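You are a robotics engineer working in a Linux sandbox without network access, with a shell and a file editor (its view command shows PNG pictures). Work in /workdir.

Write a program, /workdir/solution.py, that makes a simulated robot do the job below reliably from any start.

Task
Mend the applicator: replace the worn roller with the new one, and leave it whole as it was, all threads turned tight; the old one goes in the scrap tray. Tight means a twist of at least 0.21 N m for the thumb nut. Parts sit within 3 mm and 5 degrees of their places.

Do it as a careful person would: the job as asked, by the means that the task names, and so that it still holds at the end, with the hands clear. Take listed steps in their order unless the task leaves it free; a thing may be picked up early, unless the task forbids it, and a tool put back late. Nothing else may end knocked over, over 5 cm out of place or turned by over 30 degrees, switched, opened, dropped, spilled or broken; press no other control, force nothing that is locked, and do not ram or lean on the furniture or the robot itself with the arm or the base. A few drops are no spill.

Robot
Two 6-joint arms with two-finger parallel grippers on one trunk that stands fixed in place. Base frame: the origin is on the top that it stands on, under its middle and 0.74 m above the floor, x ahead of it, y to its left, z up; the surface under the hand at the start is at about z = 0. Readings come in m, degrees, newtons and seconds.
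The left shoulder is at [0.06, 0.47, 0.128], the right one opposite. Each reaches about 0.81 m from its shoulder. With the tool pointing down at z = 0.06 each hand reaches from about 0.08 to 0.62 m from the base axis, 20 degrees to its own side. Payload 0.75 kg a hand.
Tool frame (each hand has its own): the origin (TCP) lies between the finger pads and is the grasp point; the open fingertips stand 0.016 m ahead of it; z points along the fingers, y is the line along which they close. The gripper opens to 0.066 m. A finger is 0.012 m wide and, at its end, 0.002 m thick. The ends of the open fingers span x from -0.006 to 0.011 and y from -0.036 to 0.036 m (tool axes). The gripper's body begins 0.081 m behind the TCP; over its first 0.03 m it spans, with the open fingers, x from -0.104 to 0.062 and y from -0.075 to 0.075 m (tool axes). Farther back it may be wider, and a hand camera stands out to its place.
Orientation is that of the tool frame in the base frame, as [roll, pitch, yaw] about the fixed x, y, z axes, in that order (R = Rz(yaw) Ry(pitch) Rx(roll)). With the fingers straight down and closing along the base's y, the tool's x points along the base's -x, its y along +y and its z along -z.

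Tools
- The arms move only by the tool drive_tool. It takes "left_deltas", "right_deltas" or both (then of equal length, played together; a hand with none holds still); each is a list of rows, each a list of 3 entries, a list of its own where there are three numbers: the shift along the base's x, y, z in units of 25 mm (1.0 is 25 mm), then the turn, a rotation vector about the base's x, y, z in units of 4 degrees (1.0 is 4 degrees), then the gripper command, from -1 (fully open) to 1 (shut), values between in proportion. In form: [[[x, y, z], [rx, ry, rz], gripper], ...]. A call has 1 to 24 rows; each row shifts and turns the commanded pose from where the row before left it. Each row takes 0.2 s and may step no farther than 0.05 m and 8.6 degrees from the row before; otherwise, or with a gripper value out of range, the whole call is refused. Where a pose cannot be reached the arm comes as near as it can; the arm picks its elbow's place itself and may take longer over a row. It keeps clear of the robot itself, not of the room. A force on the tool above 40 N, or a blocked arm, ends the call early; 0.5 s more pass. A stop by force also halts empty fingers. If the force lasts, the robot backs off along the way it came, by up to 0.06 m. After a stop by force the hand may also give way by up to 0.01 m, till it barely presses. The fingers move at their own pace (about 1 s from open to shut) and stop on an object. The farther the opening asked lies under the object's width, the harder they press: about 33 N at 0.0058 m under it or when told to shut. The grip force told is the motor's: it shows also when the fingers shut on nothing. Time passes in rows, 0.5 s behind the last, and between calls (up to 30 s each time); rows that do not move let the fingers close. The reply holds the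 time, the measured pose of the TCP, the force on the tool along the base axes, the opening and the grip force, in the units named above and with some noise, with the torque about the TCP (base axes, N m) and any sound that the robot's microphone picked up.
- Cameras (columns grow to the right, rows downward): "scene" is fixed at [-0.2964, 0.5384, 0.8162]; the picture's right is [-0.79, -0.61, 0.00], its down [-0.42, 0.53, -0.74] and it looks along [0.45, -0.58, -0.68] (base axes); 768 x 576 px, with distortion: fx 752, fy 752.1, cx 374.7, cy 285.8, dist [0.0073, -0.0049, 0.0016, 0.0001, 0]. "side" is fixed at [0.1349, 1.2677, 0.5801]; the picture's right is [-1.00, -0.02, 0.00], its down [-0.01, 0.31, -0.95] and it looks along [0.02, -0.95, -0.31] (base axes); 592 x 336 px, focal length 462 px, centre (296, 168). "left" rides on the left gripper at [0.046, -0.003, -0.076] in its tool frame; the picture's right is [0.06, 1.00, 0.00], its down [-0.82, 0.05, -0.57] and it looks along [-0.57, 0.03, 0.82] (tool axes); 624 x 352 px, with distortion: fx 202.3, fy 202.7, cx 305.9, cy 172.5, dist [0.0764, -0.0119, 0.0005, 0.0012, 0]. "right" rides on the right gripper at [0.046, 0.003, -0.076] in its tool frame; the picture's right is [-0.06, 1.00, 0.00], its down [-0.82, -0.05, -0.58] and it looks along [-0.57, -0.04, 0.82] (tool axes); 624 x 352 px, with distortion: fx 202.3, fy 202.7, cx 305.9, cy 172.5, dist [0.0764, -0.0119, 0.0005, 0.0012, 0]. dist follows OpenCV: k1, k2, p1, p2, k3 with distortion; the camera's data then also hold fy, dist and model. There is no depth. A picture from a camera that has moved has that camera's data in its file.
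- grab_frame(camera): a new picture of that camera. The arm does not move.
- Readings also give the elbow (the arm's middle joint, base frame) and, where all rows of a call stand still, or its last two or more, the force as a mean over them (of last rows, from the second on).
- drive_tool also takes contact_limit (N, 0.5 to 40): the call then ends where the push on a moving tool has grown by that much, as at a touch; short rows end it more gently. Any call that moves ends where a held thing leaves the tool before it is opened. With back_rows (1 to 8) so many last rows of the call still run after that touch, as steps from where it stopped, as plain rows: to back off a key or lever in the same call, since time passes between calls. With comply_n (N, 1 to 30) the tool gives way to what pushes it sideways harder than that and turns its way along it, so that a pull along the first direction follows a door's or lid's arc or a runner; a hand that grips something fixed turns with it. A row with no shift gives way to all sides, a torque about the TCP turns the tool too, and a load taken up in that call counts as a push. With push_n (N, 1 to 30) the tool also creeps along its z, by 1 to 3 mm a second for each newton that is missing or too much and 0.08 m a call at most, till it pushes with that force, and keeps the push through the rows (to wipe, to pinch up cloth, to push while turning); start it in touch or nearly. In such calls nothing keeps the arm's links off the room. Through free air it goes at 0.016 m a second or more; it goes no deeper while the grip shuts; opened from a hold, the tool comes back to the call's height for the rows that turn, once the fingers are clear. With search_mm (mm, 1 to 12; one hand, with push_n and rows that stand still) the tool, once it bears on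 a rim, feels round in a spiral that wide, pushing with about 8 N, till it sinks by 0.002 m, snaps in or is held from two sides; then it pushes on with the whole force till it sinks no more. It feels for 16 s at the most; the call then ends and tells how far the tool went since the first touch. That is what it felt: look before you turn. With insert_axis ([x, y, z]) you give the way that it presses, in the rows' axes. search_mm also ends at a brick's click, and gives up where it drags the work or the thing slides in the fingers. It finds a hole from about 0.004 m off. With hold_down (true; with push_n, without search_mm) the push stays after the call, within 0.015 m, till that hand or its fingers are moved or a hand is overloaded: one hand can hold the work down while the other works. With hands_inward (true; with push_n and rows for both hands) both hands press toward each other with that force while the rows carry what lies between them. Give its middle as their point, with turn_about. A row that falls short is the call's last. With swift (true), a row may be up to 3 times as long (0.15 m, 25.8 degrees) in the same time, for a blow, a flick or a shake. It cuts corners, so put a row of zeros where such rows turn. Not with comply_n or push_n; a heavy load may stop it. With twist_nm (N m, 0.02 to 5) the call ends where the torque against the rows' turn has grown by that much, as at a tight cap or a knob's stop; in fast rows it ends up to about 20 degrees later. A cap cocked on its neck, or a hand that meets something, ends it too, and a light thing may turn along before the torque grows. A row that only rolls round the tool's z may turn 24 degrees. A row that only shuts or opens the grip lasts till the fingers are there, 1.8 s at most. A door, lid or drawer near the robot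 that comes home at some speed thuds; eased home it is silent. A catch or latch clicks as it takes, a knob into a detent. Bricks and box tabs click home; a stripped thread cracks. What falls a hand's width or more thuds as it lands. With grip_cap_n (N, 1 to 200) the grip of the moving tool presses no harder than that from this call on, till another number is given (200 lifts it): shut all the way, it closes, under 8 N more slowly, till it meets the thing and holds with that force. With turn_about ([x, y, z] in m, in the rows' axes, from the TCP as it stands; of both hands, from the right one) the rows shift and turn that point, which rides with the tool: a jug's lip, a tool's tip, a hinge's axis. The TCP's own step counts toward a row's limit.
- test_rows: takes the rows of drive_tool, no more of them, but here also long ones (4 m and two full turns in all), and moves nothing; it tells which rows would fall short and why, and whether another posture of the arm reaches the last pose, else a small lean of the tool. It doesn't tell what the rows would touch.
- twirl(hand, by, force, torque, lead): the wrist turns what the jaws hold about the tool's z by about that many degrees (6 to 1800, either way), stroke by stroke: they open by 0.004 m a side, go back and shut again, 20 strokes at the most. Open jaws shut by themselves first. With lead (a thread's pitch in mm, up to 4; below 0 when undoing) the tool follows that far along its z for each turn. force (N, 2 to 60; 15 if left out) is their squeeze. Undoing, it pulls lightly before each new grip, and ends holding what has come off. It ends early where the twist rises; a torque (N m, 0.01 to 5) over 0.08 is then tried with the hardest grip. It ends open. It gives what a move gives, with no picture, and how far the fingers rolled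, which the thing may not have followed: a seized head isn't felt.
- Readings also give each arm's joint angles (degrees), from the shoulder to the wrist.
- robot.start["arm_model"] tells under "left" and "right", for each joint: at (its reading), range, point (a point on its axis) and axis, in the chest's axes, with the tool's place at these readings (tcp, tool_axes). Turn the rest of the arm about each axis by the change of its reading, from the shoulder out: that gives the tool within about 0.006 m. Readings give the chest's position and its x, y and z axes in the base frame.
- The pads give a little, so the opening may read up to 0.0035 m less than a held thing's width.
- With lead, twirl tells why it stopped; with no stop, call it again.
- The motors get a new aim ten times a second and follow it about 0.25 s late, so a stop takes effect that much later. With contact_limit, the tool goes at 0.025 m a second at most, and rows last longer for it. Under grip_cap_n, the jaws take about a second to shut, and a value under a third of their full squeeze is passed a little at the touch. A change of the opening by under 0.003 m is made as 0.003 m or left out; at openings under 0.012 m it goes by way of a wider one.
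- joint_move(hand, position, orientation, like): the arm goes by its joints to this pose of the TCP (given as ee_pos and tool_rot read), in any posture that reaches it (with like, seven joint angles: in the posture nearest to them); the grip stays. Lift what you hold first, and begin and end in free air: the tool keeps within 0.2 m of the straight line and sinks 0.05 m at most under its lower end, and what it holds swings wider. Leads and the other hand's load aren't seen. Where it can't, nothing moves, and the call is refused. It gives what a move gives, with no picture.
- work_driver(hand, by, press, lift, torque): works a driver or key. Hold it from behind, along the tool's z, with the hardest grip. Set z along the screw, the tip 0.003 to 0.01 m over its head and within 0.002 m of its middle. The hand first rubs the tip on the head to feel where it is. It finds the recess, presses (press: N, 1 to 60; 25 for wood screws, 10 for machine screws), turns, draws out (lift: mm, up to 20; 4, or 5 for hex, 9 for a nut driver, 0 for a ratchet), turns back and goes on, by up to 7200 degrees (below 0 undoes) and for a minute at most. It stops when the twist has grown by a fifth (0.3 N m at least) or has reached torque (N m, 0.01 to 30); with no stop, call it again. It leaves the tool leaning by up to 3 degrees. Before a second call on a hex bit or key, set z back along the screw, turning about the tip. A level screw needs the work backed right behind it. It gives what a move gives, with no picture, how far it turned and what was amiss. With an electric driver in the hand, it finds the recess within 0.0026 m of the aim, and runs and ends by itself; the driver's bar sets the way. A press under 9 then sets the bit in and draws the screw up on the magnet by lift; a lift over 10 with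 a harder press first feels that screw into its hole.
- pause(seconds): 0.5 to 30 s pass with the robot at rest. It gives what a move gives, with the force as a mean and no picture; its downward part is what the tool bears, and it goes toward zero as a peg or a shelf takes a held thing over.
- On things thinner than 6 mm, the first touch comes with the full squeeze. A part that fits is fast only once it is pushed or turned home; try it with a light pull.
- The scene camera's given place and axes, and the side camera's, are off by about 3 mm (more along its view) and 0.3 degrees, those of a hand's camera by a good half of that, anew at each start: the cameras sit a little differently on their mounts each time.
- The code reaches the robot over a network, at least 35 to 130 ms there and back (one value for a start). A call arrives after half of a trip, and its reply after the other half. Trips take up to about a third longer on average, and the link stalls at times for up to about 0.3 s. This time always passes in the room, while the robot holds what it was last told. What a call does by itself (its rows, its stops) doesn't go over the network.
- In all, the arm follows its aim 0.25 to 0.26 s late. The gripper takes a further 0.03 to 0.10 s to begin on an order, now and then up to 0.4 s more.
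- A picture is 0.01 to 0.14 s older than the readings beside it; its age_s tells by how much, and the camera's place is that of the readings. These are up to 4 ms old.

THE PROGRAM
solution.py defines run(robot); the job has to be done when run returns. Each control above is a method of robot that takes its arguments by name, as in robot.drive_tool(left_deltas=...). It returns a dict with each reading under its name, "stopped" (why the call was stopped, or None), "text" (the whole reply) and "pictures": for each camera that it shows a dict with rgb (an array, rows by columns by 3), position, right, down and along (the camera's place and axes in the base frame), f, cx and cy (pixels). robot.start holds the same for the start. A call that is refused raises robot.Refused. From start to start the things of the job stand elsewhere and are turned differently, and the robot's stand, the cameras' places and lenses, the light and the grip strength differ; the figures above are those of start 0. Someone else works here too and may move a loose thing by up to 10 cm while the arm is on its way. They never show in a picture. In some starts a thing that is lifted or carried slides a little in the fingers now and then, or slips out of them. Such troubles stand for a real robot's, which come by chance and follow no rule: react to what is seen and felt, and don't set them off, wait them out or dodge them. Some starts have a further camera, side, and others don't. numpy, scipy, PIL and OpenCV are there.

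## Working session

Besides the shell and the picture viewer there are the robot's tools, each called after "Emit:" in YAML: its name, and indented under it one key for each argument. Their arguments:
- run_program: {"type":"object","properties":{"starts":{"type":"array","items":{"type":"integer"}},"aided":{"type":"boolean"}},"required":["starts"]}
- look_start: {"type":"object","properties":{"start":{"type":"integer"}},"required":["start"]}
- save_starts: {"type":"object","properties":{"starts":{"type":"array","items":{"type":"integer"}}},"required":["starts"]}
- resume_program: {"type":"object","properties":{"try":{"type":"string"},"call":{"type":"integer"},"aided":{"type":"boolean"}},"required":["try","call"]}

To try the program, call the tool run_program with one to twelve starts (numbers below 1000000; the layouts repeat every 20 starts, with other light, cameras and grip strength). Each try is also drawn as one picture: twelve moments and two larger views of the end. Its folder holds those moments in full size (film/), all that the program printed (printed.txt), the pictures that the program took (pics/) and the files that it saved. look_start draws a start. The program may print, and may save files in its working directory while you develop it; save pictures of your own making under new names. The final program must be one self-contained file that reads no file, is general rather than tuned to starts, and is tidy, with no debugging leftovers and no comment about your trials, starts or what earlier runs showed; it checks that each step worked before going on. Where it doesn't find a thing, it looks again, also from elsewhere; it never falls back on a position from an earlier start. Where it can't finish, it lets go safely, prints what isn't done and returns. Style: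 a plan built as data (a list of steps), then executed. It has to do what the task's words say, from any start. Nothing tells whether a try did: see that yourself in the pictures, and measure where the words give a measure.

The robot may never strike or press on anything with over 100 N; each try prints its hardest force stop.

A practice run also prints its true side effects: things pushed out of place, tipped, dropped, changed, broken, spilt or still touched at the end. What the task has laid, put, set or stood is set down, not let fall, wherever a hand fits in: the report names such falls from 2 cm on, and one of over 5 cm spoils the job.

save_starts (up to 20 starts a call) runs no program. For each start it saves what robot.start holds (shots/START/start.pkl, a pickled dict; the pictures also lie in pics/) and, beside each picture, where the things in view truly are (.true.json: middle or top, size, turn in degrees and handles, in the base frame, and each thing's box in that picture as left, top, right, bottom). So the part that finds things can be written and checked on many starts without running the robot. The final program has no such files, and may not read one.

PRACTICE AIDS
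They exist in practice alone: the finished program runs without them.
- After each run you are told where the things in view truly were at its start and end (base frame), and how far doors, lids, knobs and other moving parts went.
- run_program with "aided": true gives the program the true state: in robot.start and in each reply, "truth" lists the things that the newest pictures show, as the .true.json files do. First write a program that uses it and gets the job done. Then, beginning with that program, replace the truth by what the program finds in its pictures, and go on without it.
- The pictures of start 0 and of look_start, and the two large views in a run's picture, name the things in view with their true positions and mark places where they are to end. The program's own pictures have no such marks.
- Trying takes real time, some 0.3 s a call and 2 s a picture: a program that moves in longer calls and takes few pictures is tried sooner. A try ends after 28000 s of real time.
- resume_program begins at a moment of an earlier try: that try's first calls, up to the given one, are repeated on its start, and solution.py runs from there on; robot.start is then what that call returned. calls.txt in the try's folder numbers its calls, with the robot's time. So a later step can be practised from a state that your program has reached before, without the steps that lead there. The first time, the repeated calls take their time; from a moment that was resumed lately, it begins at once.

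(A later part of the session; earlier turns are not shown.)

```bash
cd /workdir && cat src/e_bench.py
```

```text
# ---------------------------------------------------------------- the bench and the things on it

FRONT = 0.35    # the hands keep short of this where they can; farther ahead the cameras see poorly
CELL = 0.004
GRID = CELL * np.mgrid[-40:120, -180:160, 0:1][..., 0].transpose(1, 2, 0)


def cell_of(points):
    """The places of points in GRID, as pixels of an image that has a value for each cell."""
    return ((points - GRID[0, 0]) / CELL)[..., 1::-1]


def room_in(free):
    """For each cell of GRID the distance to the nearest one that isn't free."""
    return CELL * cv2.distanceTransform(np.pad(free.astype(np.uint8), 1), cv2.DIST_L2, 5)[1:-1, 1:-1]


def overturned(kind, place):
    return place @ pose(2 * kind.middle, turn([0, 180, 0]))


class Part(Body):
    """A loose thing; seat is its pose in the mended applicator."""

    def __init__(self, name, kind, seat=None):
        super().__init__(kind.solids, seat)
        self.name, self.kind, self.seat = name, kind, seat
        self.state = LOST if seat is None else SEATED
        self.fell = False       # whether it has yet to be picked up after a fall
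        self.searches = 0       # how often in a row it has been sought in vain

    def middle(self):
        return carry(self.pose, self.kind.middle)

    def points(self):
        return carry(self.pose, self.kind.skin[0])

    def guises(self, place):
        """The poses that look the same as a given one."""
        return [place] if self.kind in (NUT, TRAY) else [place, overturned(self.kind, place)]

    def same_way_round(self, place):
        """Of the poses that look like a given one, the most upright; the plate keeps its ends as they were."""
        if self.kind is PLATE and place[:3, 1] @ self.pose[:3, 1] < 0:
            place = place @ upright((0, 0, 0), 180)
        return max(self.guises(place), key=lambda guise: guise[2, 2])

    def settings(self, spot):
        """The ways to set it down at an upright pose: where it is let go, and where it then rests."""
        half, length = self.kind.size[0] / 2, self.kind.size[2]
        spot = self.same_way_round(spot)
        if self.kind.round:
            lying = pose((-length / 2, 0, half), turn([0, 90, 0]))
            return [(rest, rest) for rest in [spot] + [spun(spot, yaw) @ lying for yaw in range(0, 360, 30)]]
        tipped = pose((-half, 0, 0), turn([0, -55, 0])) @ pose((half, 0, 0))
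        return [(rest @ tip, rest) for tip in (np.eye(4), tipped) for rest in (spot, spun(spot, 180))]

    def is_on_seat(self):
        leeway = (0.0025, 0.0025, 0.006 if self.kind is NUT else 0.0025)
        return self.seat is not None and tilt_of(self.pose) < 4 and (np.abs(gap(self.pose, self.seat)[:3]) < leeway).all()

    def is_on_pin(self):
        step = gap(self.pose, self.seat)
        return np.hypot(*step[:2]) < 0.006 and step[2] < entry_height(self) + 0.003

    def stands_on_table(self):
        return self.state == LOOSE and self.pose[2, 3] < 0.008 and tilt_of(self.pose) < 4


def entry_height(part):
    """How high over its seat a part meets the top of its pin or stud."""
    return (STUD_TOP if part.kind in (NUT, PLATE) else PIN_TOP) - part.seat[2, 3]


class Bench:
    """What the pictures have shown of the bench."""

    def __init__(self, shoulders):
        self.robot_bodies = [Body(TRUNK, pose())] + [Body(ARM_BASE, pose((*place, 0))) for place in shoulders]
        self.frame, self.parts = None, {}
        self.bare = np.zeros(GRID.shape[:2], bool)
        self.elbow_room = np.zeros(GRID.shape[:2], np.float32)     # distance to where unknown things may stand

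    def bodies(self, *but):
        known = [self.frame] * bool(self.frame) + [part for part in self.parts.values() if part.state != LOST]
        return [body for body in known + self.robot_bodies if body not in but]

    def landmarks(self):
        seated = [part for part in self.parts.values() if part.state == SEATED and part.kind is not NUT]
        return [self.frame] + seated

    def neighbours(self, part, reach):
        """The loose parts that lie within reach of a part, the nearest first."""
        gaps = {other: other.distance(part.points()).min() for other in self.parts.values()
                if other.state == LOOSE and other is not part}
        return [other for other in sorted(gaps, key=gaps.get) if gaps[other] < reach]

    def table_cells(self, view, points):
        """Which of the points on the table are in plain view, and which of them look like the table."""
        shade, tints, seen = view.probe(points, self.bodies())
        seen &= tints == TINT_NUMBER["table"]
        return seen, seen & (np.abs(shade - (-0.3, 0.005, 0.0)) < (0.75, 0.05, 0.03)).all(1)

    def map_table(self, view):
        eye = view.camera[:3, 3]
        cells = ~self.bare & (np.linalg.norm(GRID - eye, axis=-1) < 2 * eye[2])
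        self.bare[cells] = self.table_cells(view, GRID[cells])[1]
        strange = ~self.bare & (clearance(self.bodies(), GRID + 0.003 * UP) > 0.012)
        self.elbow_room = room_in(1 - cv2.morphologyEx(strange.astype(np.uint8), cv2.MORPH_OPEN, np.ones((7, 7))))

    def is_bare(self, view, kind, place):
        """Whether nothing unknown shows where a thing is to be set down; if it does, the map learns of it."""
        feet = carry(place, kind.footprint() + kind.middle) * (1, 1, 0)
        cells = np.linalg.norm(GRID[:, :, None] - feet, axis=-1).min(-1) < kind.size[0] / 2 + 0.015
        seen, bare = self.table_cells(view, GRID[cells])
        strange = np.zeros(cells.shape, np.uint8)
        strange[cells] = seen & ~bare
        strange = cv2.morphologyEx(strange, cv2.MORPH_OPEN, np.ones((5, 5))) > 0
        self.bare &= ~strange
        return not strange.any()

    def free_places(self, part, near):
        """Upright poses for a part on bare table with room for the fingers, the nearest to a point first."""
        free = cv2.morphologyEx(self.bare.astype(np.uint8), cv2.MORPH_CLOSE, np.ones((3, 3)))
        for height in (0.003, 0.012):
            free &= clearance(self.bodies(part), GRID + height * UP) > 0
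        room = room_in(free) - part.kind.size[0] / 2
        spots, options = GRID[::3, ::3].reshape(-1, 3), []
        detour = np.linalg.norm(spots[:, :2] - near[:2], axis=1)
        detour += 4 * np.maximum(0.125 - self.elbow_room[::3, ::3].ravel(), 0)
        detour += 4 * np.maximum(0.14 - clearance(self.robot_bodies[1:], spots + 0.1 * UP), 0)
        for other in self.parts.values():
            if other.fell and other.state == LOOSE:
                detour += 6 * np.maximum(0.1 - other.distance(spots), 0)
        for swing in [0] if part.kind.round else range(-75, 91, 15):
            yaw = swing + yaw_of(part.seat)
            feet = spots[:, None] + carry(upright((0, 0, 0), yaw), part.kind.footprint())
            margin = sample(room, cell_of(feet)).min(1)
            beyond = np.maximum(feet[..., 0].max(1) - self.frame.pose[0, 3] - 0.13, 0)
            cost = detour + 6 * np.maximum(0.04 - margin, 0) + 5 * beyond + abs(swing) / 1500
            options += [(cost[n], n, yaw) for n in np.flatnonzero(margin > 0.015)]
        places = np.zeros((0, 3))
        for _, n, yaw in sorted(options)[:1500]:
            place = np.r_[spots[n, :2], yaw / 1000]
            if (np.linalg.norm(places - place, axis=1) > 0.01 + len(places) / 2000).all():
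                places = np.vstack([places, place])
                yield upright(spots[n], yaw)

    def floor(self, *but):
        """For each cell of GRID the height of what a small thing would come to rest on."""
        heights = np.zeros(GRID.shape[:2], np.float32)
        for body in self.bodies(*but, *self.robot_bodies):
            local = carry(inverse(body.pose), GRID)
            for solid in body.solids if getattr(body, "state", None) != HELD else []:
                heights = np.maximum(heights, (solid.aside(local) < 0) * np.float32(body.pose[2, 3] + solid.high))
        return cv2.morphologyEx(heights, cv2.MORPH_OPEN, np.ones((5, 5)))

    # -- finding things

    def sightings(self, view, kind, level, others, count):
        """The places on a level or floor where the picture has most of the colour and outline of a kind of thing."""
        places = GRID + np.asarray(level)[..., None] * UP
        shade, tints, seen = view.probe(places.reshape(-1, 3) + kind.middle, others)
        own, expected = likeness(shade, TINT_NUMBER[kind.tint]) ** 0.5, likeness(shade, tints) ** 0.5
        match = (own / (own + expected + 0.1) * seen * (tints != TINT_NUMBER[kind.tint])).reshape(GRID.shape[:2])
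        half = np.array(kind.size[:2]) / 2
        span = np.arange(-int(np.hypot(*half) / CELL) - 4, int(np.hypot(*half) / CELL) + 5) * CELL
        offsets = np.stack(np.meshgrid(span, span, indexing="ij"), -1)
        yaws, scores = [0] if kind.round else range(-90, 90, 6), []
        for yaw in yaws:
            outside = (np.abs(offsets @ turn([0, 0, yaw])[:2, :2]) - half).max(-1)
            inside, ring = outside < 0, (outside > 0.005) & (outside < 0.016)
            kernel = inside / inside.sum() - 0.7 * ring / ring.sum()
            scores.append(cv2.filter2D(match.astype(np.float32), -1, kernel, borderType=cv2.BORDER_CONSTANT))
        scores = np.array(scores)
        if self.frame:
            scores *= cv2.dilate(self.bare.astype(np.uint8), np.ones((21, 21))) | (self.frame.distance(GRID) < 0.02)
            scores[:, GRID[..., 0] > FRONT + 0.04] *= 0.5
        for _ in range(count):
            turned, row, column = np.unravel_index(scores.argmax(), scores.shape)
            if scores.max() < 0.08:
                return
            yield upright(places[row, column], yaws[turned])
            scores[:, np.linalg.norm(GRID - GRID[row, column], axis=-1) < 1.5 * half[0]] = 0

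    def slide_to_ends(self, view, plate, others):
        """The plate's pose slid along its length till its ends lie where its colour ends; its holes repeat."""
        along, up = np.arange(-0.3, 0.3, 0.002), plate[2, :3]
        uppermost = np.copysign(0.012, up[0]) + 0.008 * up[0], 0, 0.005 + 0.005 * up[2]
        points = carry(plate, along[:, None] * (0, 1, 0) + uppermost)
        shade, tints, seen = view.probe(points, others)
        own, expected = likeness(shade, TINT_NUMBER[PLATE.tint]) ** 0.5, likeness(shade, tints) ** 0.5
        eye = view.camera[:3, 3]
        seen &= cast(others, eye, unit(points - eye))[0] > np.linalg.norm(points - eye, axis=1)
        votes = (own / (own + expected + 0.05) - 0.4) * seen * (tints != TINT_NUMBER[PLATE.tint])
        shifts = along[np.abs(along) < 0.13]
        scores = (np.abs(along - shifts[:, None]) < PLATE.size[1] / 2) @ votes - 20 * np.abs(shifts)
        return plate @ pose((0, shifts[scores.argmax()], 0))

    def match(self, view, part, guess, slack=0.006, lift=0.003, tilt=0.0, swing=5.0):
        """Fit a resting part to the picture from a guess; how well it fits (0 to 1), and its pose."""
        trial, others = Body(part.solids, guess), self.bodies(part)
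        middle = carry(guess, part.kind.middle)
        drift, tilt = np.radians(view.unsteady) * np.linalg.norm(middle - view.camera[:3, 3]), tilt + view.unsteady
        swing = 0.0 if part.kind.round and tilt_of(guess) < 10 else swing
        spread = slack + drift, slack + drift, lift + drift, tilt, tilt, swing
        fit = view.fit([trial], others, pose(middle), spread)
        if part.kind is PLATE:
            fitted, trial.pose = trial.pose, self.slide_to_ends(view, trial.pose, others)
            if apart(fitted, trial.pose) > 0.001:
                fit = view.fit([trial], others, pose(trial.pose[:3, 3]), spread, search=False)
        return fit.share * view.agreement(trial, others) * (fit.edges >= 10), trial.pose

    def confirm(self, view, part, least=GOOD_MATCH):
        """Whether a part shows about where it is believed to be; if so, its pose is corrected."""
        leeway = dict(slack=0.001, swing=0.5) if part.state == SEATED else dict(tilt=5.0 * (not part.stands_on_table()))
        score, place = self.match(view, part, part.pose, **leeway)
        if score > least:
            part.pose = place
        return score > least

    def restfulness(self, part, poses):
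        """From 0 to 1, how nearly a part would touch something in each pose without sinking into what is fixed."""
        points, _, tints = part.kind.skin
        points = points[tints != TINT_NUMBER["hole"]][::7] @ poses[:, :3, :3].transpose(0, 2, 1) + poses[:, None, :3, 3]
        gaps = {body: body.distance(points).min(1) for body in self.bodies(part)}
        fixed = [gap for body, gap in gaps.items() if getattr(body, "state", SEATED) == SEATED] + [points[..., 2].min(1)]
        sunk, afloat = -np.min(fixed, 0) - 0.002, np.min(fixed + list(gaps.values()), 0) - 0.006
        return 1 / (1 + (np.maximum(sunk, 0) / 0.003) ** 2 + (np.maximum(afloat, 0) / 0.006) ** 2)

    def tumbles(self, view, part, place, explained):
        """The poses near a place in which a fallen part explains most of the picture, by several random searches."""
        kind, dice = part.kind, np.random.default_rng(0)
        sight = unit(carry(place, kind.middle) - view.camera[:3, 3])
        wobble = (70, 70, 0) if kind.round else (12, 50, 8)
        best = np.array([place @ pose(kind.middle)] * 12)
        for searches, draws, least, most in [(12, 60, 0.7, 1.4)] + [(12, 25, 0.1, 0.6)] * 4 + [(5, 40, 0.02, 0.3)] * 8:
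            scale = np.exp(dice.uniform(np.log(least), np.log(most), (searches * draws, 1)))
            scale[::draws] = 0
            steps = np.tile(np.eye(4), (len(scale), 1, 1))
            steps[:, :3, :3] = Rotation.from_euler("XYZ", scale * dice.normal(0, wobble, (len(scale), 3)), True).as_matrix()
            steps[:, :3, 3] = scale * dice.normal(0, 0.2 * np.array(kind.size), (len(scale), 3))
            trials = best[:searches].repeat(draws, 0) @ steps
            trials[:, :3, 3] += scale * dice.normal(0, 0.025, scale.shape) * sight
            poses = trials @ pose(-kind.middle)
            scores = (explained(poses) * (0.3 + self.restfulness(part, poses))).reshape(searches, draws)
            best = trials[(np.arange(searches) * draws + scores.argmax(1))[np.argsort(-scores.max(1))]]
        return best[:3] @ pose(-kind.middle)

    def hunt(self, view, part):
        """Seek a part anywhere in the picture: on its seat, standing or fallen.  How well it shows, or 0 if it doesn't."""
        kind, others, found = part.kind, self.bodies(part), [(GOOD_MATCH, None)]
        levels = [0.0] if kind is TRAY else [0.0, PIN_TOP] if kind is PLATE else [self.floor(part)]
        places = [place for level in levels for place in self.sightings(view, kind, level, others, 3 if kind.round else 2)]

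        def consider(guess, handicap=0.0, **leeway):
            score, place = self.match(view, part, guess, **leeway)
            found.append((score * self.restfulness(part, place[None])[0] ** 0.5 - handicap, place))

        def best():
            return max(found, key=lambda result: result[0])

        if part.pose is not None:
            consider(part.pose, tilt=5.0 * (tilt_of(part.pose) > 4))
        for place in places * (kind is NUT and part.fell):
            consider(overturned(kind, place), slack=0.01)
        for guess in [part.seat] * (part.seat is not None) + places + [spun(place, 90) for place in places if kind is TRAY]:
            if best()[0] < CLEAR_MATCH:
                consider(guess, slack=0.01, swing=12.0)
        explained = None
        for place in places * (kind is not TRAY):
            if best()[0] < CLEAR_MATCH:
                explained = explained or view.evidence(kind, others)
                rests = np.array([rest for _, rest in part.settings(place)])
                consider(rests[explained(rests).argmax()], slack=0.008, swing=12.0)
            if best()[0] < CLEAR_MATCH:
                for guess in self.tumbles(view, part, place, explained):
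                    consider(guess, handicap=0.1, slack=0.003, tilt=4.0, swing=4.0)
        score, place = best()
        if place is None:
            return 0.0
        part.pose = raised(part.same_way_round(place), max(0.0, -carry(place, kind.skin[0])[:, 2].min()))
        part.state = SEATED if part.is_on_seat() and not part.fell else LOOSE
        return score

    def find_applicator(self, view):
        """Seek the whole applicator by its side plate, and list its parts."""
        best, slant = (GOOD_MATCH, None), view.unsteady
        for bar in self.sightings(view, PLATE, PLATE_SEAT, self.robot_bodies, 2):
            for half_turn in (0, 180):
                frame = Body(FRAME, spun(raised(bar, -PLATE_SEAT), half_turn))
                plate = Body(PLATE.solids, raised(frame.pose, PLATE_SEAT))
                spread = np.r_[np.array([0.008, 0.008, 0.002]) + 0.005 * slant, slant, slant, 4.0]
                fit = view.fit([frame, plate], self.robot_bodies, plate.pose, spread)
                score = fit.share * view.agreement(frame, [plate] + self.robot_bodies)
                best = max(best, (score, frame.pose), key=lambda result: result[0])
        if best[1] is None:
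            return False
        self.frame = Body(FRAME, upright(best[1][:3, 3] * (1, 1, 0), yaw_of(best[1])))
        for name, kind, y, height in (
                ("side plate", PLATE, 0.0, PLATE_SEAT), ("first nut", NUT, -STUD_Y, NUT_SEAT),
                ("second nut", NUT, STUD_Y, NUT_SEAT), ("worn roller", WORN_ROLLER, -PIN_Y, ROLLER_SEAT),
                ("sound roller", ROLLER, PIN_Y, ROLLER_SEAT)):
            self.parts[name] = Part(name, kind, self.frame.pose @ pose((0, y, height)))
        self.parts.update({name: Part(name, kind) for name, kind in (("new roller", ROLLER), ("scrap tray", TRAY))})
        self.tell_rollers_apart(view)
        return True

    def tell_rollers_apart(self, view):
        """Decide by their colours which pin bears the worn roller; the new one is to take its place."""
        worn, sound = self.parts["worn roller"], self.parts["sound roller"]
        others = self.bodies(worn, sound)

        def score(*places):
            return sum(view.agreement(Body(part.solids, place), others) for part, place in zip((worn, sound), places))

        if score(sound.pose, worn.pose) > score(worn.pose, sound.pose):
            worn.pose, sound.pose = worn.seat, sound.seat = sound.seat, worn.seat
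        self.parts["new roller"].seat = worn.seat
```

```bash
cd /workdir && cat src/b2_model.py; cat src/b_geom.py | head -120
```

```text
# ---------------------------------------------------------------- what the things look like

TINTS = {   # brightness, warmth and greenness relative to the table, and the spread of each
    "table": ((-0.05, 0.0, 0.0), (0.3, 0.022, 0.013)),
    "board": ((-0.85, -0.068, -0.017), (0.25, 0.028, 0.015)),
    "grey": ((-0.25, -0.076, -0.02), (0.35, 0.028, 0.015)),
    "dark": ((-1.25, -0.055, -0.017), (0.45, 0.035, 0.015)),
    "hole": ((-2.0, -0.08, -0.02), (0.7, 0.15, 0.04)),
    "blue": ((-0.55, -0.31, -0.063), (0.5, 0.08, 0.022)),
    "yellow": ((-0.3, 0.21, 0.083), (0.3, 0.06, 0.03)),
    "orange": ((-0.65, 0.44, -0.05), (0.5, 0.075, 0.025)),
    "white": ((0.2, -0.02, -0.019), (0.3, 0.05, 0.018)),
    "steel": ((-0.6, -0.07, -0.02), (0.7, 0.04, 0.018)),
    "brass": ((-1.0, 0.27, 0.048), (0.5, 0.09, 0.025)),
    "brown": ((-1.3, 0.135, 0.004), (0.5, 0.055, 0.02)),
    "red": ((-0.85, 0.31, -0.17), (0.45, 0.1, 0.05)),
}
TINT_NUMBER = {name: number for number, name in enumerate(TINTS)}
TINT_MEAN, TINT_SPREAD = np.array(list(TINTS.values()), np.float32).transpose(1, 0, 2)
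SHADE_WEIGHT = np.array([1.0, 4.0, 4.0], np.float32)
EDGE_NOISE = 0.7    # pixels
GOOD_MATCH = 0.35   # least product of the shares of outline and of colour that must be as modelled
FAIR_MATCH = 0.55   # the same, for a picture from which a part shows poorly
CLEAR_MATCH = 0.75  # from this product on there is no doubt

STUD_Y, PIN_Y = 0.115, 0.06             # from the middle of the applicator, along its row of pins
ROLLER_SEAT, PLATE_SEAT, NUT_SEAT = 0.019, 0.078, 0.088
PIN_TOP, STUD_TOP = 0.086, 0.096
THREAD_PITCH = 0.00125
# A hold is good for fitting a part, for standing it up, only for moving it, or only for sliding it along.
USES = PLAIN, RIGHTING, SHIFTING, DRAGGING = range(4)
LEANING_HOLDS = [(20, 0.002), (45, 0.003), (90, 0.0), (70, 0.0), (90, 0.006), (90, 0.011), (135, 0.0095)]
# degrees, and how much farther back the fingers stay


@dataclass
class Hold:
    """A way to take a part."""
    pose: np.ndarray        # of the part, in the tool frame
    opening: float          # of the fingers round it
    use: int = PLAIN
    cost: float = 0.0


@dataclass(eq=False)
class Kind:
    """A sort of thing: its solids, with the origin under its middle, and how it is held."""
    solids: list
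    tint: str               # the colour by which it is sought
    size: tuple
    round: bool = False
    grip: float = 0.0       # how high over its foot the pads squeeze it
    depth: float = 0.0      # how far ahead of the tool point that is
    most_lean: float = 0.0  # how far the tool may lean from its axis when it is fitted
    most_offset: float = 0.02   # and how far beside the fingers its middle may then lie

    @property
    def middle(self):
        return self.size[2] / 2 * UP

    @cached_property
    def skin(self):
        """Evenly spread points on its surface, with their outward directions and tints."""
        rows = np.array([(*row, TINT_NUMBER[solid.tint]) for solid in self.solids for row in solid.skin(self.size[0] / 9)])
        rows = rows[Body(self.solids, pose()).distance(rows[:, :3] + 5e-6 * rows[:, 3:6]) > 0]
        return rows[:, :3], rows[:, 3:6], rows[:, 6].astype(int)

    def footprint(self):
        """Points along its foot; discs of its own width around them cover the foot."""
        run = (self.size[1] - self.size[0]) / 2 + (0.0 if self.round else 0.008)
        return np.linspace(-run, run, 1 + int(run / 0.008))[:, None] * (0, 1, 0)

    def width(self, held):
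        """How wide it is between the fingers when it has this pose in the tool frame."""
        return self.size[np.abs(held[1, :3]).argmax()]

    def opening(self, held, margin=0.022):
        return min(FULL_OPENING, self.width(held) + margin)

    @cached_property
    def holds(self):
        """All the ways to take it, the plainest first."""
        def way(use, cost, point=(0, 0, self.grip), yaw=90, lean=0, back=0.0, sideways=0):
            tool = pose(point, turn([0, sideways, 0])) @ fingers_down((0, 0, 0), yaw) @ pose(axes=turn([0, lean, 0]))
            return inverse(tool @ pose((0, 0, -self.depth - back))), use, cost

        if self.round:
            ways = [way(PLAIN, 0.0), way(SHIFTING, 0.01, self.middle, sideways=90)]
            ways += [way(RIGHTING if lean < 50 else SHIFTING, lean * 5e-5 + back / 2, lean=sign * lean, back=back)
                     for lean, back in LEANING_HOLDS for sign in (1, -1)]
        else:
            ways = []
            for yaw, along in product((90, -90), (0.0, 0.04, -0.04, 0.08, -0.08, 0.11, -0.11)):
                ways += [way(RIGHTING if along or lean else PLAIN, abs(along) / 10 + abs(lean) * 1e-4,
                             (0, along, self.grip), yaw, lean, abs(lean) * 1e-4) for lean in (0, 20, -20)]
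                ways.append(way(RIGHTING, 0.005 + abs(along) / 10, (0.007, along, self.grip), yaw, sideways=90))
        holds = [Hold(held, self.opening(held, margin), use, cost + extra)
                 for held, use, cost in ways for margin, extra in ((0.022, 0.0), (0.01, 0.012))]
        if self.size[2] < self.size[0]:
            holds += [Hold(inverse(fingers_down((*point[:2], self.size[2] + FINGER_REACH + 0.002), 90)), SHUT,
                           DRAGGING, 1 + abs(point[1])) for point in self.footprint()[::4]]
        return sorted(holds, key=lambda hold: hold.cost)


def roller_kind(tint):
    solids = [Solid(tint, 0.002, 0.054, radius=0.02095), Solid("white", 0.0, 0.056, radius=0.0106),
              *[mark("hole", height, (0.0, 0.0), 0.0056) for height in (0.0, 0.056)]]
    return Kind(solids, tint, (0.042, 0.042, 0.056), round=True, grip=0.044, most_lean=30.0)


ROLLER, WORN_ROLLER = roller_kind("orange"), roller_kind("brown")
NUT = Kind([Solid("dark", 0.0, 0.006, radius=0.009, sharp=False), Solid("dark", 0.006, 0.018, radius=0.0152),
            *[mark("hole", height, (0.0, 0.0), 0.004) for height in (0.0, 0.018)]], "dark", (0.031, 0.031, 0.018), round=True,
           grip=0.012, depth=0.0085, most_lean=4.0, most_offset=0.002)
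PLATE = Kind([block("blue", 0.0, 0.01, (-0.02, 0.02), (-0.135, 0.135)),
              *[mark("hole", 0.01, (0.0, y), 0.0056) for y in (-PIN_Y, 0.0, PIN_Y)],
              *[mark("hole", 0.01, (0.0, y), 0.0046, sharp=False) for y in (-STUD_Y, STUD_Y)]],
             "blue", (0.04, 0.27, 0.01), grip=0.005, depth=0.0118, most_lean=15.0)
TRAY_FLOOR = 0.004
TRAY = Kind([Solid("red", 0.001, TRAY_FLOOR, corners=octagon(0.056, 0.061, 0.006), sharp=False),
             block("white", TRAY_FLOOR, TRAY_FLOOR + 2e-4, (-0.013, 0.013), (-0.0445, 0.0445)),
             *ring("red", 0.001, 0.035, octagon(0.0585, 0.0637, 0.007), octagon(0.055, 0.06, 0.006))],
            "red", (0.12, 0.13, 0.035))
FRAME = [
    block("board", 0.0, 0.012, (-0.0443, 0.1446), (-0.1594, 0.1594)),
    block("board", 0.0, 0.0045, (0.0186, 0.0421), (-0.1819, 0.1819)),
    block("yellow", 0.012, 0.0122, (-0.0424, -0.028), (-0.0752, 0.0752)),
    Solid("grey", 0.012, 0.0167, corners=np.array(
        [(-0.0247, -0.139), (0.031, -0.139), (0.135, -0.0749), (0.135, 0.0202), (0.0605, 0.139), (-0.0247, 0.139)])),
    Solid("blue", 0.0167, 0.0216, (0.0881, -0.028), 0.0438),
    Solid("blue", 0.0216, 0.063, (0.0881, -0.028), 0.0356),
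    Solid("dark", 0.063, 0.0738, (0.0881, -0.028), 0.0107),
    Solid("brass", ROLLER_SEAT, ROLLER_SEAT + 0.056, (0.0, 0.0), 0.0105, sharp=False),
    *[Solid("steel", 0.0167, PLATE_SEAT, (0.0, y), 0.008, sharp=False) for y in (-STUD_Y, STUD_Y)],
    *[Solid("steel", PLATE_SEAT, STUD_TOP, (0.0, y), 0.004, sharp=False) for y in (-STUD_Y, STUD_Y)],
    *[Solid("steel", 0.0167, PIN_TOP, (0.0, y), 0.005, sharp=False) for y in (-PIN_Y, 0.0, PIN_Y)],
]

TRUNK = [Solid("grey", 0.0, 0.04, radius=0.047, sharp=False), Solid("dark", 0.04, 0.075, radius=0.04, sharp=False),
         Solid("dark", 0.075, 0.7, radius=0.022, sharp=False)]
ARM_BASE = [Solid("dark", 0.0, 0.015, radius=0.1, sharp=False), Solid("dark", 0.015, 0.16, radius=0.055, sharp=False),
            block("dark", 0.0, 0.05, (-0.19, -0.05), (-0.06, 0.06), sharp=False)]

# The outline of the finger on the tool's +y side, with y counted from its pad; its second to
# fourth sides are exact, the rest only covers what the finger hides.
FINGER = np.array([(0.022, 0.09, -0.043), (0.0168, 0.024, -0.0305), (0.0084, 0.0, 0.016), (-0.002, 0.0, 0.016),
                   (-0.0288, 0.0075, -0.058), (-0.029, 0.2, -0.06)])
FINGER_REACH = 0.016    # from the tool point to the fingertips
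FULL_OPENING, SHUT = 0.066, 0.0


def gripper_points(opening):
    """Points on the fingers and the gripper's body, in the tool frame."""
    fingers = [(x, side * (opening / 2 + y), FINGER_REACH - rise)
               for rise in (0.0, 0.006, 0.013, 0.021, 0.03, 0.042, 0.056, 0.075) for side in (-1, 1)
               for x in np.linspace(-0.006 - 0.33 * rise, 0.011 + 0.15 * rise, 3) for y in (0.0, 0.003 + 0.42 * rise)]
    body = [(x, y, -0.081) for x in np.linspace(-0.104, 0.062, 9) for y in np.linspace(-0.075, 0.075, 7)]
    rear = list(product((-0.104, -0.02, 0.062), (-0.075, 0.0, 0.075), (-0.111, -0.145)))
    wrist = list(product((-0.035, 0.035), (-0.035, 0.035), (-0.18, -0.22)))
    return np.array(fingers + body + rear + wrist)

# ---------------------------------------------------------------- poses

UP = np.array([0.0, 0.0, 1.0])
MM_DEGREES = np.array([1e-3, 1e-3, 1e-3, 1.0, 1.0, 1.0])


def pose(position=(0, 0, 0), axes=None):
    matrix = np.eye(4)
    matrix[:3, 3] = position
    if axes is not None:
        matrix[:3, :3] = axes
    return matrix


def turn(vector):
    """The rotation matrix of a rotation vector in degrees."""
    return Rotation.from_rotvec(vector, degrees=True).as_matrix()


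def turn_vector(axes):
    return Rotation.from_matrix(axes).as_rotvec(degrees=True)


def upright(position, yaw=0.0):
    return pose(position, turn([0, 0, yaw]))


def fingers_down(position, yaw):
    """The tool pointing down; at yaw 0 the fingers close along y and the camera looks toward +x."""
    return pose(position, turn([0, 0, yaw]) @ np.diag([-1.0, 1.0, -1.0]))


def inverse(matrix):
    return pose(-matrix[:3, :3].T @ matrix[:3, 3], matrix[:3, :3].T)


def carry(matrix, points):
    return np.asarray(points, float) @ matrix[:3, :3].T + matrix[:3, 3]


def nudge(step):
    """The pose of a shift (m) and a rotation vector (degrees)."""
    return pose(step[:3], turn(step[3:]))


def shifted(matrix, step):
    """A pose moved by a shift and a turn about its own origin, both in base axes."""
    return pose(matrix[:3, 3] + step[:3], turn(step[3:]) @ matrix[:3, :3])


def gap(goal, matrix):
    """The step for which shifted(matrix, step) is goal."""
    return np.r_[goal[:3, 3] - matrix[:3, 3], turn_vector(goal[:3, :3] @ matrix[:3, :3].T)]


def raised(matrix, height):
    return pose((0, 0, height)) @ matrix


def rising(tool):
    """The steepest way up on which the tool's fingers don't move along their line of closing."""
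    return unit(UP - tool[2, 1] * tool[:3, 1])


def backed(tool, distance):
    return pose(distance * rising(tool)) @ tool


def spun(matrix, angle):
    """A pose turned about the vertical through its origin."""
    return shifted(matrix, np.r_[0, 0, 0, 0, 0, angle])


def apart(first, second):
    return np.linalg.norm(first[:3, 3] - second[:3, 3])


def yaw_of(matrix):
    return np.degrees(np.arctan2(-matrix[0, 1], matrix[1, 1]))


def tilt_of(matrix):
    return np.degrees(np.arccos(np.clip(matrix[2, 2], -1, 1)))


def is_leaning(tool):
    return tilt_of(tool) < 155


def wrap(angle, period=360.0):
    return (angle + period / 2) % period - period / 2


def unit(vectors):
    return vectors / np.maximum(np.linalg.norm(vectors, axis=-1, keepdims=True), 1e-12)


# ---------------------------------------------------------------- solid models

@dataclass
class Solid:
    """An upright cylinder (centre, radius) or convex prism (corners, anticlockwise)."""
    tint: str
    low: float
    high: float
    centre: tuple = (0.0, 0.0)
    radius: float = 0.0
    corners: np.ndarray = None
    sharp: bool = True      # whether its outline is exact enough to be measured

    def sides(self):
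        run = np.roll(self.corners, -1, axis=0) - self.corners
        return run, unit(run[:, ::-1] * [1, -1])

    def aside(self, points):
        """How far the points lie outside the solid's ground plan; below zero within it."""
        if self.corners is None:
            return np.linalg.norm(points[..., :2] - self.centre, axis=-1) - self.radius
        outward = self.sides()[1]
```

```bash
cd /workdir && cat dev.py; cat lg.sh; cat sh.py; cat tr.py; cat sol_dev.py; ls runs | tail -30; df -h /workdir | tail -1
```

```text
"""dev only: runs lib's plan with logging, truth comparison and checkpoints."""
import pickle, sys, time, traceback, numpy as np
import lib, harness
from lib import *
np.set_printoptions(suppress=True,linewidth=220,precision=1)
R=None; JOB=None; VERB=1
def mm(x):
    x=np.asarray(x,float); return (x*1e3).round(1) if len(x)<6 else (x/MM_DEGREES).round(2)
OUT=[None]; CLOCK=[0]; LOUD=[True]; TROUBLES=[]
def say(*a,loud=False):
    CLOCK[0]=R.last.get('clock',CLOCK[0]); line=f"[{R.n} {CLOCK[0]:.0f}] "+' '.join(str(x) for x in a)
    if OUT[0] is None: OUT[0]=open('log.txt','w')
    print(line,file=OUT[0],flush=True)
    if loud and LOUD[0]: print(line[:130],flush=True)
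    if 'T:' in line: TROUBLES.append(line)
lib.__all__=[k for k in vars(lib) if not k.startswith('_')]
lib.print=lambda *a:say(*[str(x).replace('Trouble in the step to','T:') for x in a],loud=True)
def bname(b): return getattr(b,'name',None) or ('frame' if b.solids is FRAME else 'trunk' if b.solids is TRUNK else 'base')
def case(kind,view,part,others,**k):
    with open('cases.pkl','ab') as f: pickle.dump(dict(n=R.n,pic=R.picn,kind=kind,name=part.name,state=part.state,pose=None if part.pose is None else part.pose.copy(),camera=view.camera.copy(),unsteady=view.unsteady,
        hidden=cv2.imencode('.png',(view.clear<1).astype(np.uint8))[1],others=[(bname(b),b.pose.copy()) for b in others],**k),f)
NAMES={'first nut':'thumb nut','second nut':'thumb nut','new roller':'roller','sound roller':'roller'}
SHIFT=[np.zeros(3)]
def truth(part):
    t=R.truth
    if not t: return ''
    t=t['things'] if isinstance(t,dict) else t
    c=[x for x in t if 'centre' in x and x['name']==NAMES.get(part.name,part.name)]
    if not c or part.pose is None: return ''
    mid=carry(part.pose,(0,0,part.kind.size[2]/2))-SHIFT[0]
    x=min(c,key=lambda x:np.linalg.norm(mid-x['centre']))
    return f"| true {mm(x['centre']).round().astype(int)} d {mm(mid-x['centre'])} tilt {tilt_of(part.pose):.1f}/{x['tilt']}"+(f" yaw {yaw_of(part.pose):.2f}/{x['yaw']}" if not part.kind.round else f" yaw {x['yaw']}")
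def wrap_(cls,name,after=None,before=None):
    f=getattr(cls,name)
    if hasattr(f,'orig'): return
    def g(self,*a,**k):
        b=before(self,*a,**k) if before else None
        r=f(self,*a,**k)
        if after: after(self,r,b,*a,**k)
        return r
    g.orig=f; setattr(cls,name,g)
LAST={}
def hs(h): return f"{h.side[0]} tool {mm(h.tool[:3,3])} yaw {yaw_of(h.tool):.0f} lean {180-tilt_of(h.tool):.1f} q6 {h.angles[5]:.0f} lag {mm(gap(h.command,h.reading)[:3])} w {h.width} F {h.force} T {h.twist}"
def patch():
    wrap_(View,'fit',lambda s,r,b,*a,**k:LAST.update(fit=r))
    wrap_(View,'agreement',lambda s,r,b,*a,**k:LAST.update(ag=r))
    fs=lambda:f"{LAST['fit'].edges} {LAST['fit'].share:.2f}"
    wrap_(Hand,'sight',lambda s,r,b,*a:say('  sight',s.side[0],r,fs(),'jump',mm(gap(s.tool,b))),lambda s,*a:s.tool)
    wrap_(Hand,'see_load',lambda s,r,b,*a:say('  load',s.load_seen,fs(),f"ag {LAST['ag']:.2f}",'foot',mm(s.held[:3,3]),'axis',(s.held[:2,2]*57.3).round(1),'d',mm(gap(s.held,b)),truth(s.load)),lambda s,v,o:case('load',v,s.load,o,tool=s.tool) or s.held)
    wrap_(Bench,'confirm',lambda s,r,b,v,p,**k:say('  confirm',p.name,r,fs(),f"ag {LAST['ag']:.2f}",'at',mm(p.pose[:3,3]),'d',mm(gap(p.pose,b)),truth(p)),lambda s,v,p,**k:case('confirm',v,p,s.bodies(p),truth=R.truth) or p.pose)
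    wrap_(Bench,'hunt',lambda s,r,b,v,p:say('  hunt',p.name,round(r,2),*((p.state,mm(p.pose[:3,3])) if r else ()),truth(p)),lambda s,v,p:case('hunt',v,p,s.bodies(p),seat=p.seat,truth=R.truth))
    wrap_(Bench,'is_bare',lambda s,r,b,v,k,p:say('  bare',r,mm(p[:3,3]),round(yaw_of(p))))
    def found(s,r,b,v):
        if r and R.truth:
            t=R.truth['things'] if isinstance(R.truth,dict) else R.truth
            x=[x for x in t if x['name']=='side plate']
            if x: SHIFT[0]=np.r_[s.frame.pose[:2,3]-x[0]['centre'][:2],0]
        say('  applicator',r,*((mm(s.frame.pose[:3,3]),round(yaw_of(s.frame.pose),2),'shift',mm(SHIFT[0])) if r else ()))
    wrap_(Bench,'find_applicator',found)
    wrap_(Hand,'creep',lambda s,r,b,g,**k:say('  creep',r,R.n-b,'miss',mm(s.miss(g)),hs(s)),lambda s,*a,**k:R.n)
    wrap_(Hand,'align',lambda s,r,b,g,*a,**k:R.n>b and VERB>0 and say('  align',R.n-b,'miss',mm(s.miss(g))),lambda s,*a,**k:R.n)
    wrap_(Hand,'take',lambda s,r,b,p:say('  take',p.name,'foot',mm(s.held[:3,3]),'axis',(s.held[:2,2]*57.3).round(1),hs(s)))
    wrap_(Mover,'travel',lambda s,r,b,h,g:say(' travel','miss',mm(gap(g,h.tool)),hs(h)))
    wrap_(Job,'turn_nut',lambda s,r,b,h,n,*a,**k:say('  turn',f"nut z {n.pose[2,3]*1e3:.1f}",hs(h),'STOP' if h.stopped else ''))
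    wrap_(Job,'comes_off',lambda s,r,b,h:say('  pull',r,R.n-b,hs(h)),lambda s,h:R.n)
    def nip(s,r,b,h,n):
        say('  nip',r,[R.log[i].get(h.side+'_wrist_torque')[2] for i in range(b,R.n+1)],hs(h))
    wrap_(Job,'nip_up',nip,lambda s,*a:R.n)
    wrap_(Mover,'make_room',None,lambda s,p:say(' make_room',p.name))
    wrap_(Mover,'drag',None,lambda s,h,p:say(' drag',p.name))
    wrap_(Mover,'reach_for',None,lambda s,p,h,o,t:say(' reach_for',p.name,h.side[0],'use',o.use,'cost',round(o.cost,4),'open',round(o.opening,3),'lean',round(180-tilt_of(t)),'askew',round(57.3*t[2,1]),'tilt',round(tilt_of(p.pose))))
    wrap_(Mover,'stopover',lambda s,r,b,h,p:say(' stopover',r and (mm(r[1][:3,3]).tolist(),round(yaw_of(r[1])),round(tilt_of(r[0]))),f'cpu {time.process_time()-b:.1f}'),lambda *a:time.process_time())
    wrap_(Hand,'can_follow',lambda s,r,b,g:r or say('  shut',s.side[0],mm(g[-1][:3,3]),round(yaw_of(g[-1])),round(180-tilt_of(g[-1])),R.last['text'][:150]))
    wrap_(Hand,'swing',None,lambda s,g:say(' swing',s.side))
    wrap_(Mover,'recover',None,lambda s:say(' recover'))
    def drove(s,r,b,steps,**k):
        if VERB>1: say('    drive',len(steps),mm(np.sum(steps,0)),k or '',hs(s))
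    wrap_(Hand,'drive',drove)
class Proxy(harness.Proxy):
    def save(s,e):
        s.__dict__.setdefault('log',{})[s.n]={k:v for k,v in e[2].items() if k!='pictures'} if isinstance(e[2],dict) else {}
        if isinstance(e[2],dict):
            x=[l for l in e[2]['text'].split('\n') if 'sound' in l.lower() or 'heard' in l.lower()]
            if s.n and (x or (e[2].get('stopped') and 'torque grew' not in e[2]['stopped'])): say("!!",e[2].get('stopped'),x,loud=True)
            if e[2].get('pictures'): s.__dict__['picn']=s.n
        if s.f:
            pickle.dump((s.n,)+e,s.f); s.f.flush()
def checkpoint(job,i):
    job.robot=None
    for h in job.hands: h.robot=None
    pickle.dump((job,i,R.n,SHIFT[0]),open(f'ck{i}.pkl','wb'))
    job.robot=R
    for h in job.hands: h.robot=R
def restore(path):
    job,i,n,SHIFT[0]=pickle.load(open(path,'rb')); R.n=n; job.robot=R
    for h in job.hands: h.robot=R
    kinds={'first nut':NUT,'second nut':NUT,'side plate':PLATE,'worn roller':WORN_ROLLER,'sound roller':ROLLER,'new roller':ROLLER,'scrap tray':TRAY}
    for p in job.bench.parts.values(): p.kind=kinds[p.name]; p.solids=p.kind.solids
    if job.bench.frame: job.bench.frame.solids=FRAME
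    return job,i
def run(robot,ck=None,last=99,verb=1,save=True,hook=None):
    global R,JOB,VERB
    VERB=verb; R=Proxy(robot); patch(); t0=time.process_time()
    job,first=restore(ck) if ck else (Job(R),0); JOB=job
    try:
        for i,step in list(enumerate(PLAN))[first:last+1]:
            if save: checkpoint(job,i)
            say(f'=== {i} {step.what} (cpu {time.process_time()-t0:.0f})')
            if hook: hook(job,i)
            if not job.attempt(step):
                say('GAVE UP',loud=True); job.withdraw(); return False
        if save: checkpoint(job,i+1)
        say(f'DONE cpu {time.process_time()-t0:.0f}',loud=True); return True
    except Exception:
        say(traceback.format_exc()); traceback.print_exc(limit=-2,file=sys.stdout); return False
def log(run):
    return {e[0]:e[1:] for e in harness.load(run)}
#!/bin/bash
# lg.sh run from to : log lines of those calls
awk -v a=$2 -v b=$3 '{n=substr($1,2)+0} n>=a && n<=b' /workdir/runs/$1/log.txt | sed -e 's/  */ /g' -e 's/\[ /[/g' -e 's/ \]/]/g' | cut -c1-${4:-200}
import sys,dev,numpy as np,re
L=dev.log('runs/'+sys.argv[1])
for n in range(int(sys.argv[2]),int(sys.argv[3])+1):
    name,kw,r=L[n]
    if isinstance(r,str): print(n,name,'REFUSED',r); continue
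    side='left' if 'left_deltas' in kw or kw.get('hand')=='left' else 'right'
    if name=='grab_frame': print(n,'pic',kw['camera']); continue
    rows=kw.get(side+'_deltas',[])
    d=(np.sum([x[0] for x in rows],0)*25).round(1) if rows else ''; t=(np.sum([x[1] for x in rows],0)*4).round(1) if rows else ''
    ex=' | '.join(l for l in r['text'].split('\n') if not re.match(r'(left_|right_|chest|clock)',l))
    print(n,side[0],len(rows),d,t,{k:v for k,v in kw.items() if 'deltas' not in k} or '','->',(np.array(r[side+'_ee_pos'])*1e3).round(1),r[side+'_tool_rot'],'q',np.delete(r[side+'_joint angles'],2).round(0),'F',r[side+'_force'],'w',r[side+'_width'],ex[:int(sys.argv[4]) if len(sys.argv)>4 else 150])
import sys,re,glob,itertools
for f in sorted(glob.glob(f'/workdir/runs/{sys.argv[1]}*/log.txt')):
    blocks=re.split(r'(?=\[\d+ \d+\] === drop)',open(f).read())[1:]
    for b in blocks:
        L=b.split('\n'); T=[(l.split()[0][1:],re.sub(r'the |first |second |new |worn |side |right |hand ','',l.split(': ',2)[-1])[:34]) for l in L if '] T:' in l]
        if len(T)>int(sys.argv[2]):
            g=[(k,list(v)) for k,v in itertools.groupby(T[1:],key=lambda t:t[1])]
            print(f.split('/')[-2][-2:],L[0].split('drop ')[1],T[0][0],'|',' | '.join(f"{v[0][0]} {k}"+(f' x{len(v)}' if len(v)>1 else '') for k,v in g))
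import sys; sys.path.insert(0,'/workdir')
import dev
def run(robot): dev.run(robot)
017_start42
017_start43
017_start44
017_start45
017_start46
017_start47
017_start48
017_start49
017_start50
017_start51
018_start100
018_start101
018_start102
018_start103
018_start104
018_start105
018_start106
018_start107
018_start108
018_start109
018_start110
018_start111
019_start103
019_start106
019_start107
019_start109
019_start110
019_start112
019_start113
019_start115
/dev/vda        252G  7.6G   74G  10% /
```

```bash
cd /workdir && python3 tr.py 018 1; python3 tr.py 019 1
```

```text
(no output)
```

```bash
cd /workdir && for r in runs/019*; do echo "== $r"; grep -E "T:|!!|DONE" $r/log.txt | cut -c1-160; done; for r in runs/018*; do echo "== $r"; cut -c1-170 $r/printed.txt | head -20; done
```

```text
== runs/019_start103
[226 319] T: slide the new roller onto the free pin: the new roller is not where it was
[438 618] DONE cpu 61
== runs/019_start106
[476 641] DONE cpu 62
== runs/019_start107
[135 218] T: unscrew the second thumb nut and lay it aside: the second nut is not where it was
[391 572] T: screw the second thumb nut on tight: the second nut has shifted in the fingers
[472 704] DONE cpu 68
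== runs/019_start109
[267 365] !! stopped in row 4 (right hand): the held thing left the tool; the commanded pose is now the measured one []
[267 367] T: put the side plate back: the side plate slipped out of the fingers
[321 436] T: screw the first thumb nut on tight: the first nut has shifted in the fingers
[366 494] T: screw the first thumb nut on tight: the first nut has shifted in the fingers
[411 551] T: screw the first thumb nut on tight: the first nut has shifted in the fingers
[528 723] !! stopped in row 1 (right hand): the held thing left the tool; the commanded pose is now the measured one []
[528 724] T: screw the second thumb nut on tight: the second nut slipped out of the fingers
[620 848] !! stopped in row 1 (right hand): the force on the tool passed its limit at 47 N (the readings are from after the stop); the commanded pose is now the
[620 849] T: screw the second thumb nut on tight: the right hand was stopped in row 1 (right hand): the force on the tool passed its limit at 47 N (the readings
[670 908] T: screw the second thumb nut on tight: the second nut is stiff before it reaches the plate
[693 929] T: screw the second thumb nut on tight: the second nut is stiff before it reaches the plate
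[719 961] DONE cpu 102
== runs/019_start110
[432 637] DONE cpu 54
== runs/019_start112
[360 470] T: screw the first thumb nut on tight: the first nut has shifted in the fingers
[496 711] DONE cpu 66
== runs/019_start113
[420 526] T: screw the first thumb nut on tight: the first nut has shifted in the fingers
[571 776] DONE cpu 76
== runs/019_start115
[446 610] DONE cpu 57
== runs/018_start100
Trouble in the step to slide the new roller onto the free pin: the new roller slipped out of the fingers
The applicator is mended, and the worn roller is in the scrap tray.
== runs/018_start101
The applicator is mended, and the worn roller is in the scrap tray.
== runs/018_start102
The applicator is mended, and the worn roller is in the scrap tray.
== runs/018_start103
Trouble in the step to slide the new roller onto the free pin: the new roller is not where it was
Trouble in the step to screw the second thumb nut on tight: the second nut has shifted in the fingers
Trouble in the step to screw the second thumb nut on tight: the second nut has shifted in the fingers
The applicator is mended, and the worn roller is in the scrap tray.
== runs/018_start104
Trouble in the step to put the worn roller in the scrap tray: the worn roller slipped out of the fingers
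Trouble in the step to slide the new roller onto the free pin: the new roller slipped out of the fingers
Trouble in the step to slide the new roller onto the free pin: the new roller slipped out of the fingers
Trouble in the step to slide the new roller onto the free pin: the new roller is not where it was
Trouble in the step to slide the new roller onto the free pin: the new roller slipped out of the fingers
Trouble in the step to put the side plate back: the side plate slipped out of the fingers
The applicator is mended, and the worn roller is in the scrap tray.
== runs/018_start105
The applicator is mended, and the worn roller is in the scrap tray.
== runs/018_start106
Trouble in the step to screw the first thumb nut on tight: the right hand was stopped in row 1 (right hand): the force on the tool passed its limit at 40 N (the readings 
The applicator is mended, and the worn roller is in the scrap tray.
== runs/018_start107
Trouble in the step to put the worn roller in the scrap tray: the worn roller is stuck
Trouble in the step to screw the second thumb nut on tight: the second nut is not where it was
Trouble in the step to screw the second thumb nut on tight: the second nut is not where it was
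The applicator is mended, and the worn roller is in the scrap tray.
== runs/018_start108
The applicator is mended, and the worn roller is in the scrap tray.
== runs/018_start109
Trouble in the step to screw the first thumb nut on tight: the first nut has shifted in the fingers
Trouble in the step to screw the second thumb nut on tight: the second nut has shifted in the fingers
Trouble in the step to screw the second thumb nut on tight: the second nut has shifted in the fingers
The applicator is mended, and the worn roller is in the scrap tray.
== runs/018_start110
Trouble in the step to put the worn roller in the scrap tray: the right hand can't reach its goal
Trouble in the step to screw the second thumb nut on tight: the second nut has shifted in the fingers
The applicator is mended, and the worn roller is in the scrap tray.
== runs/018_start111
Trouble in the step to lift the side plate off and lay it aside: the side plate slipped out of the fingers
Trouble in the step to slide the new roller onto the free pin: the new roller slipped out of the fingers
The applicator is mended, and the worn roller is in the scrap tray.
```

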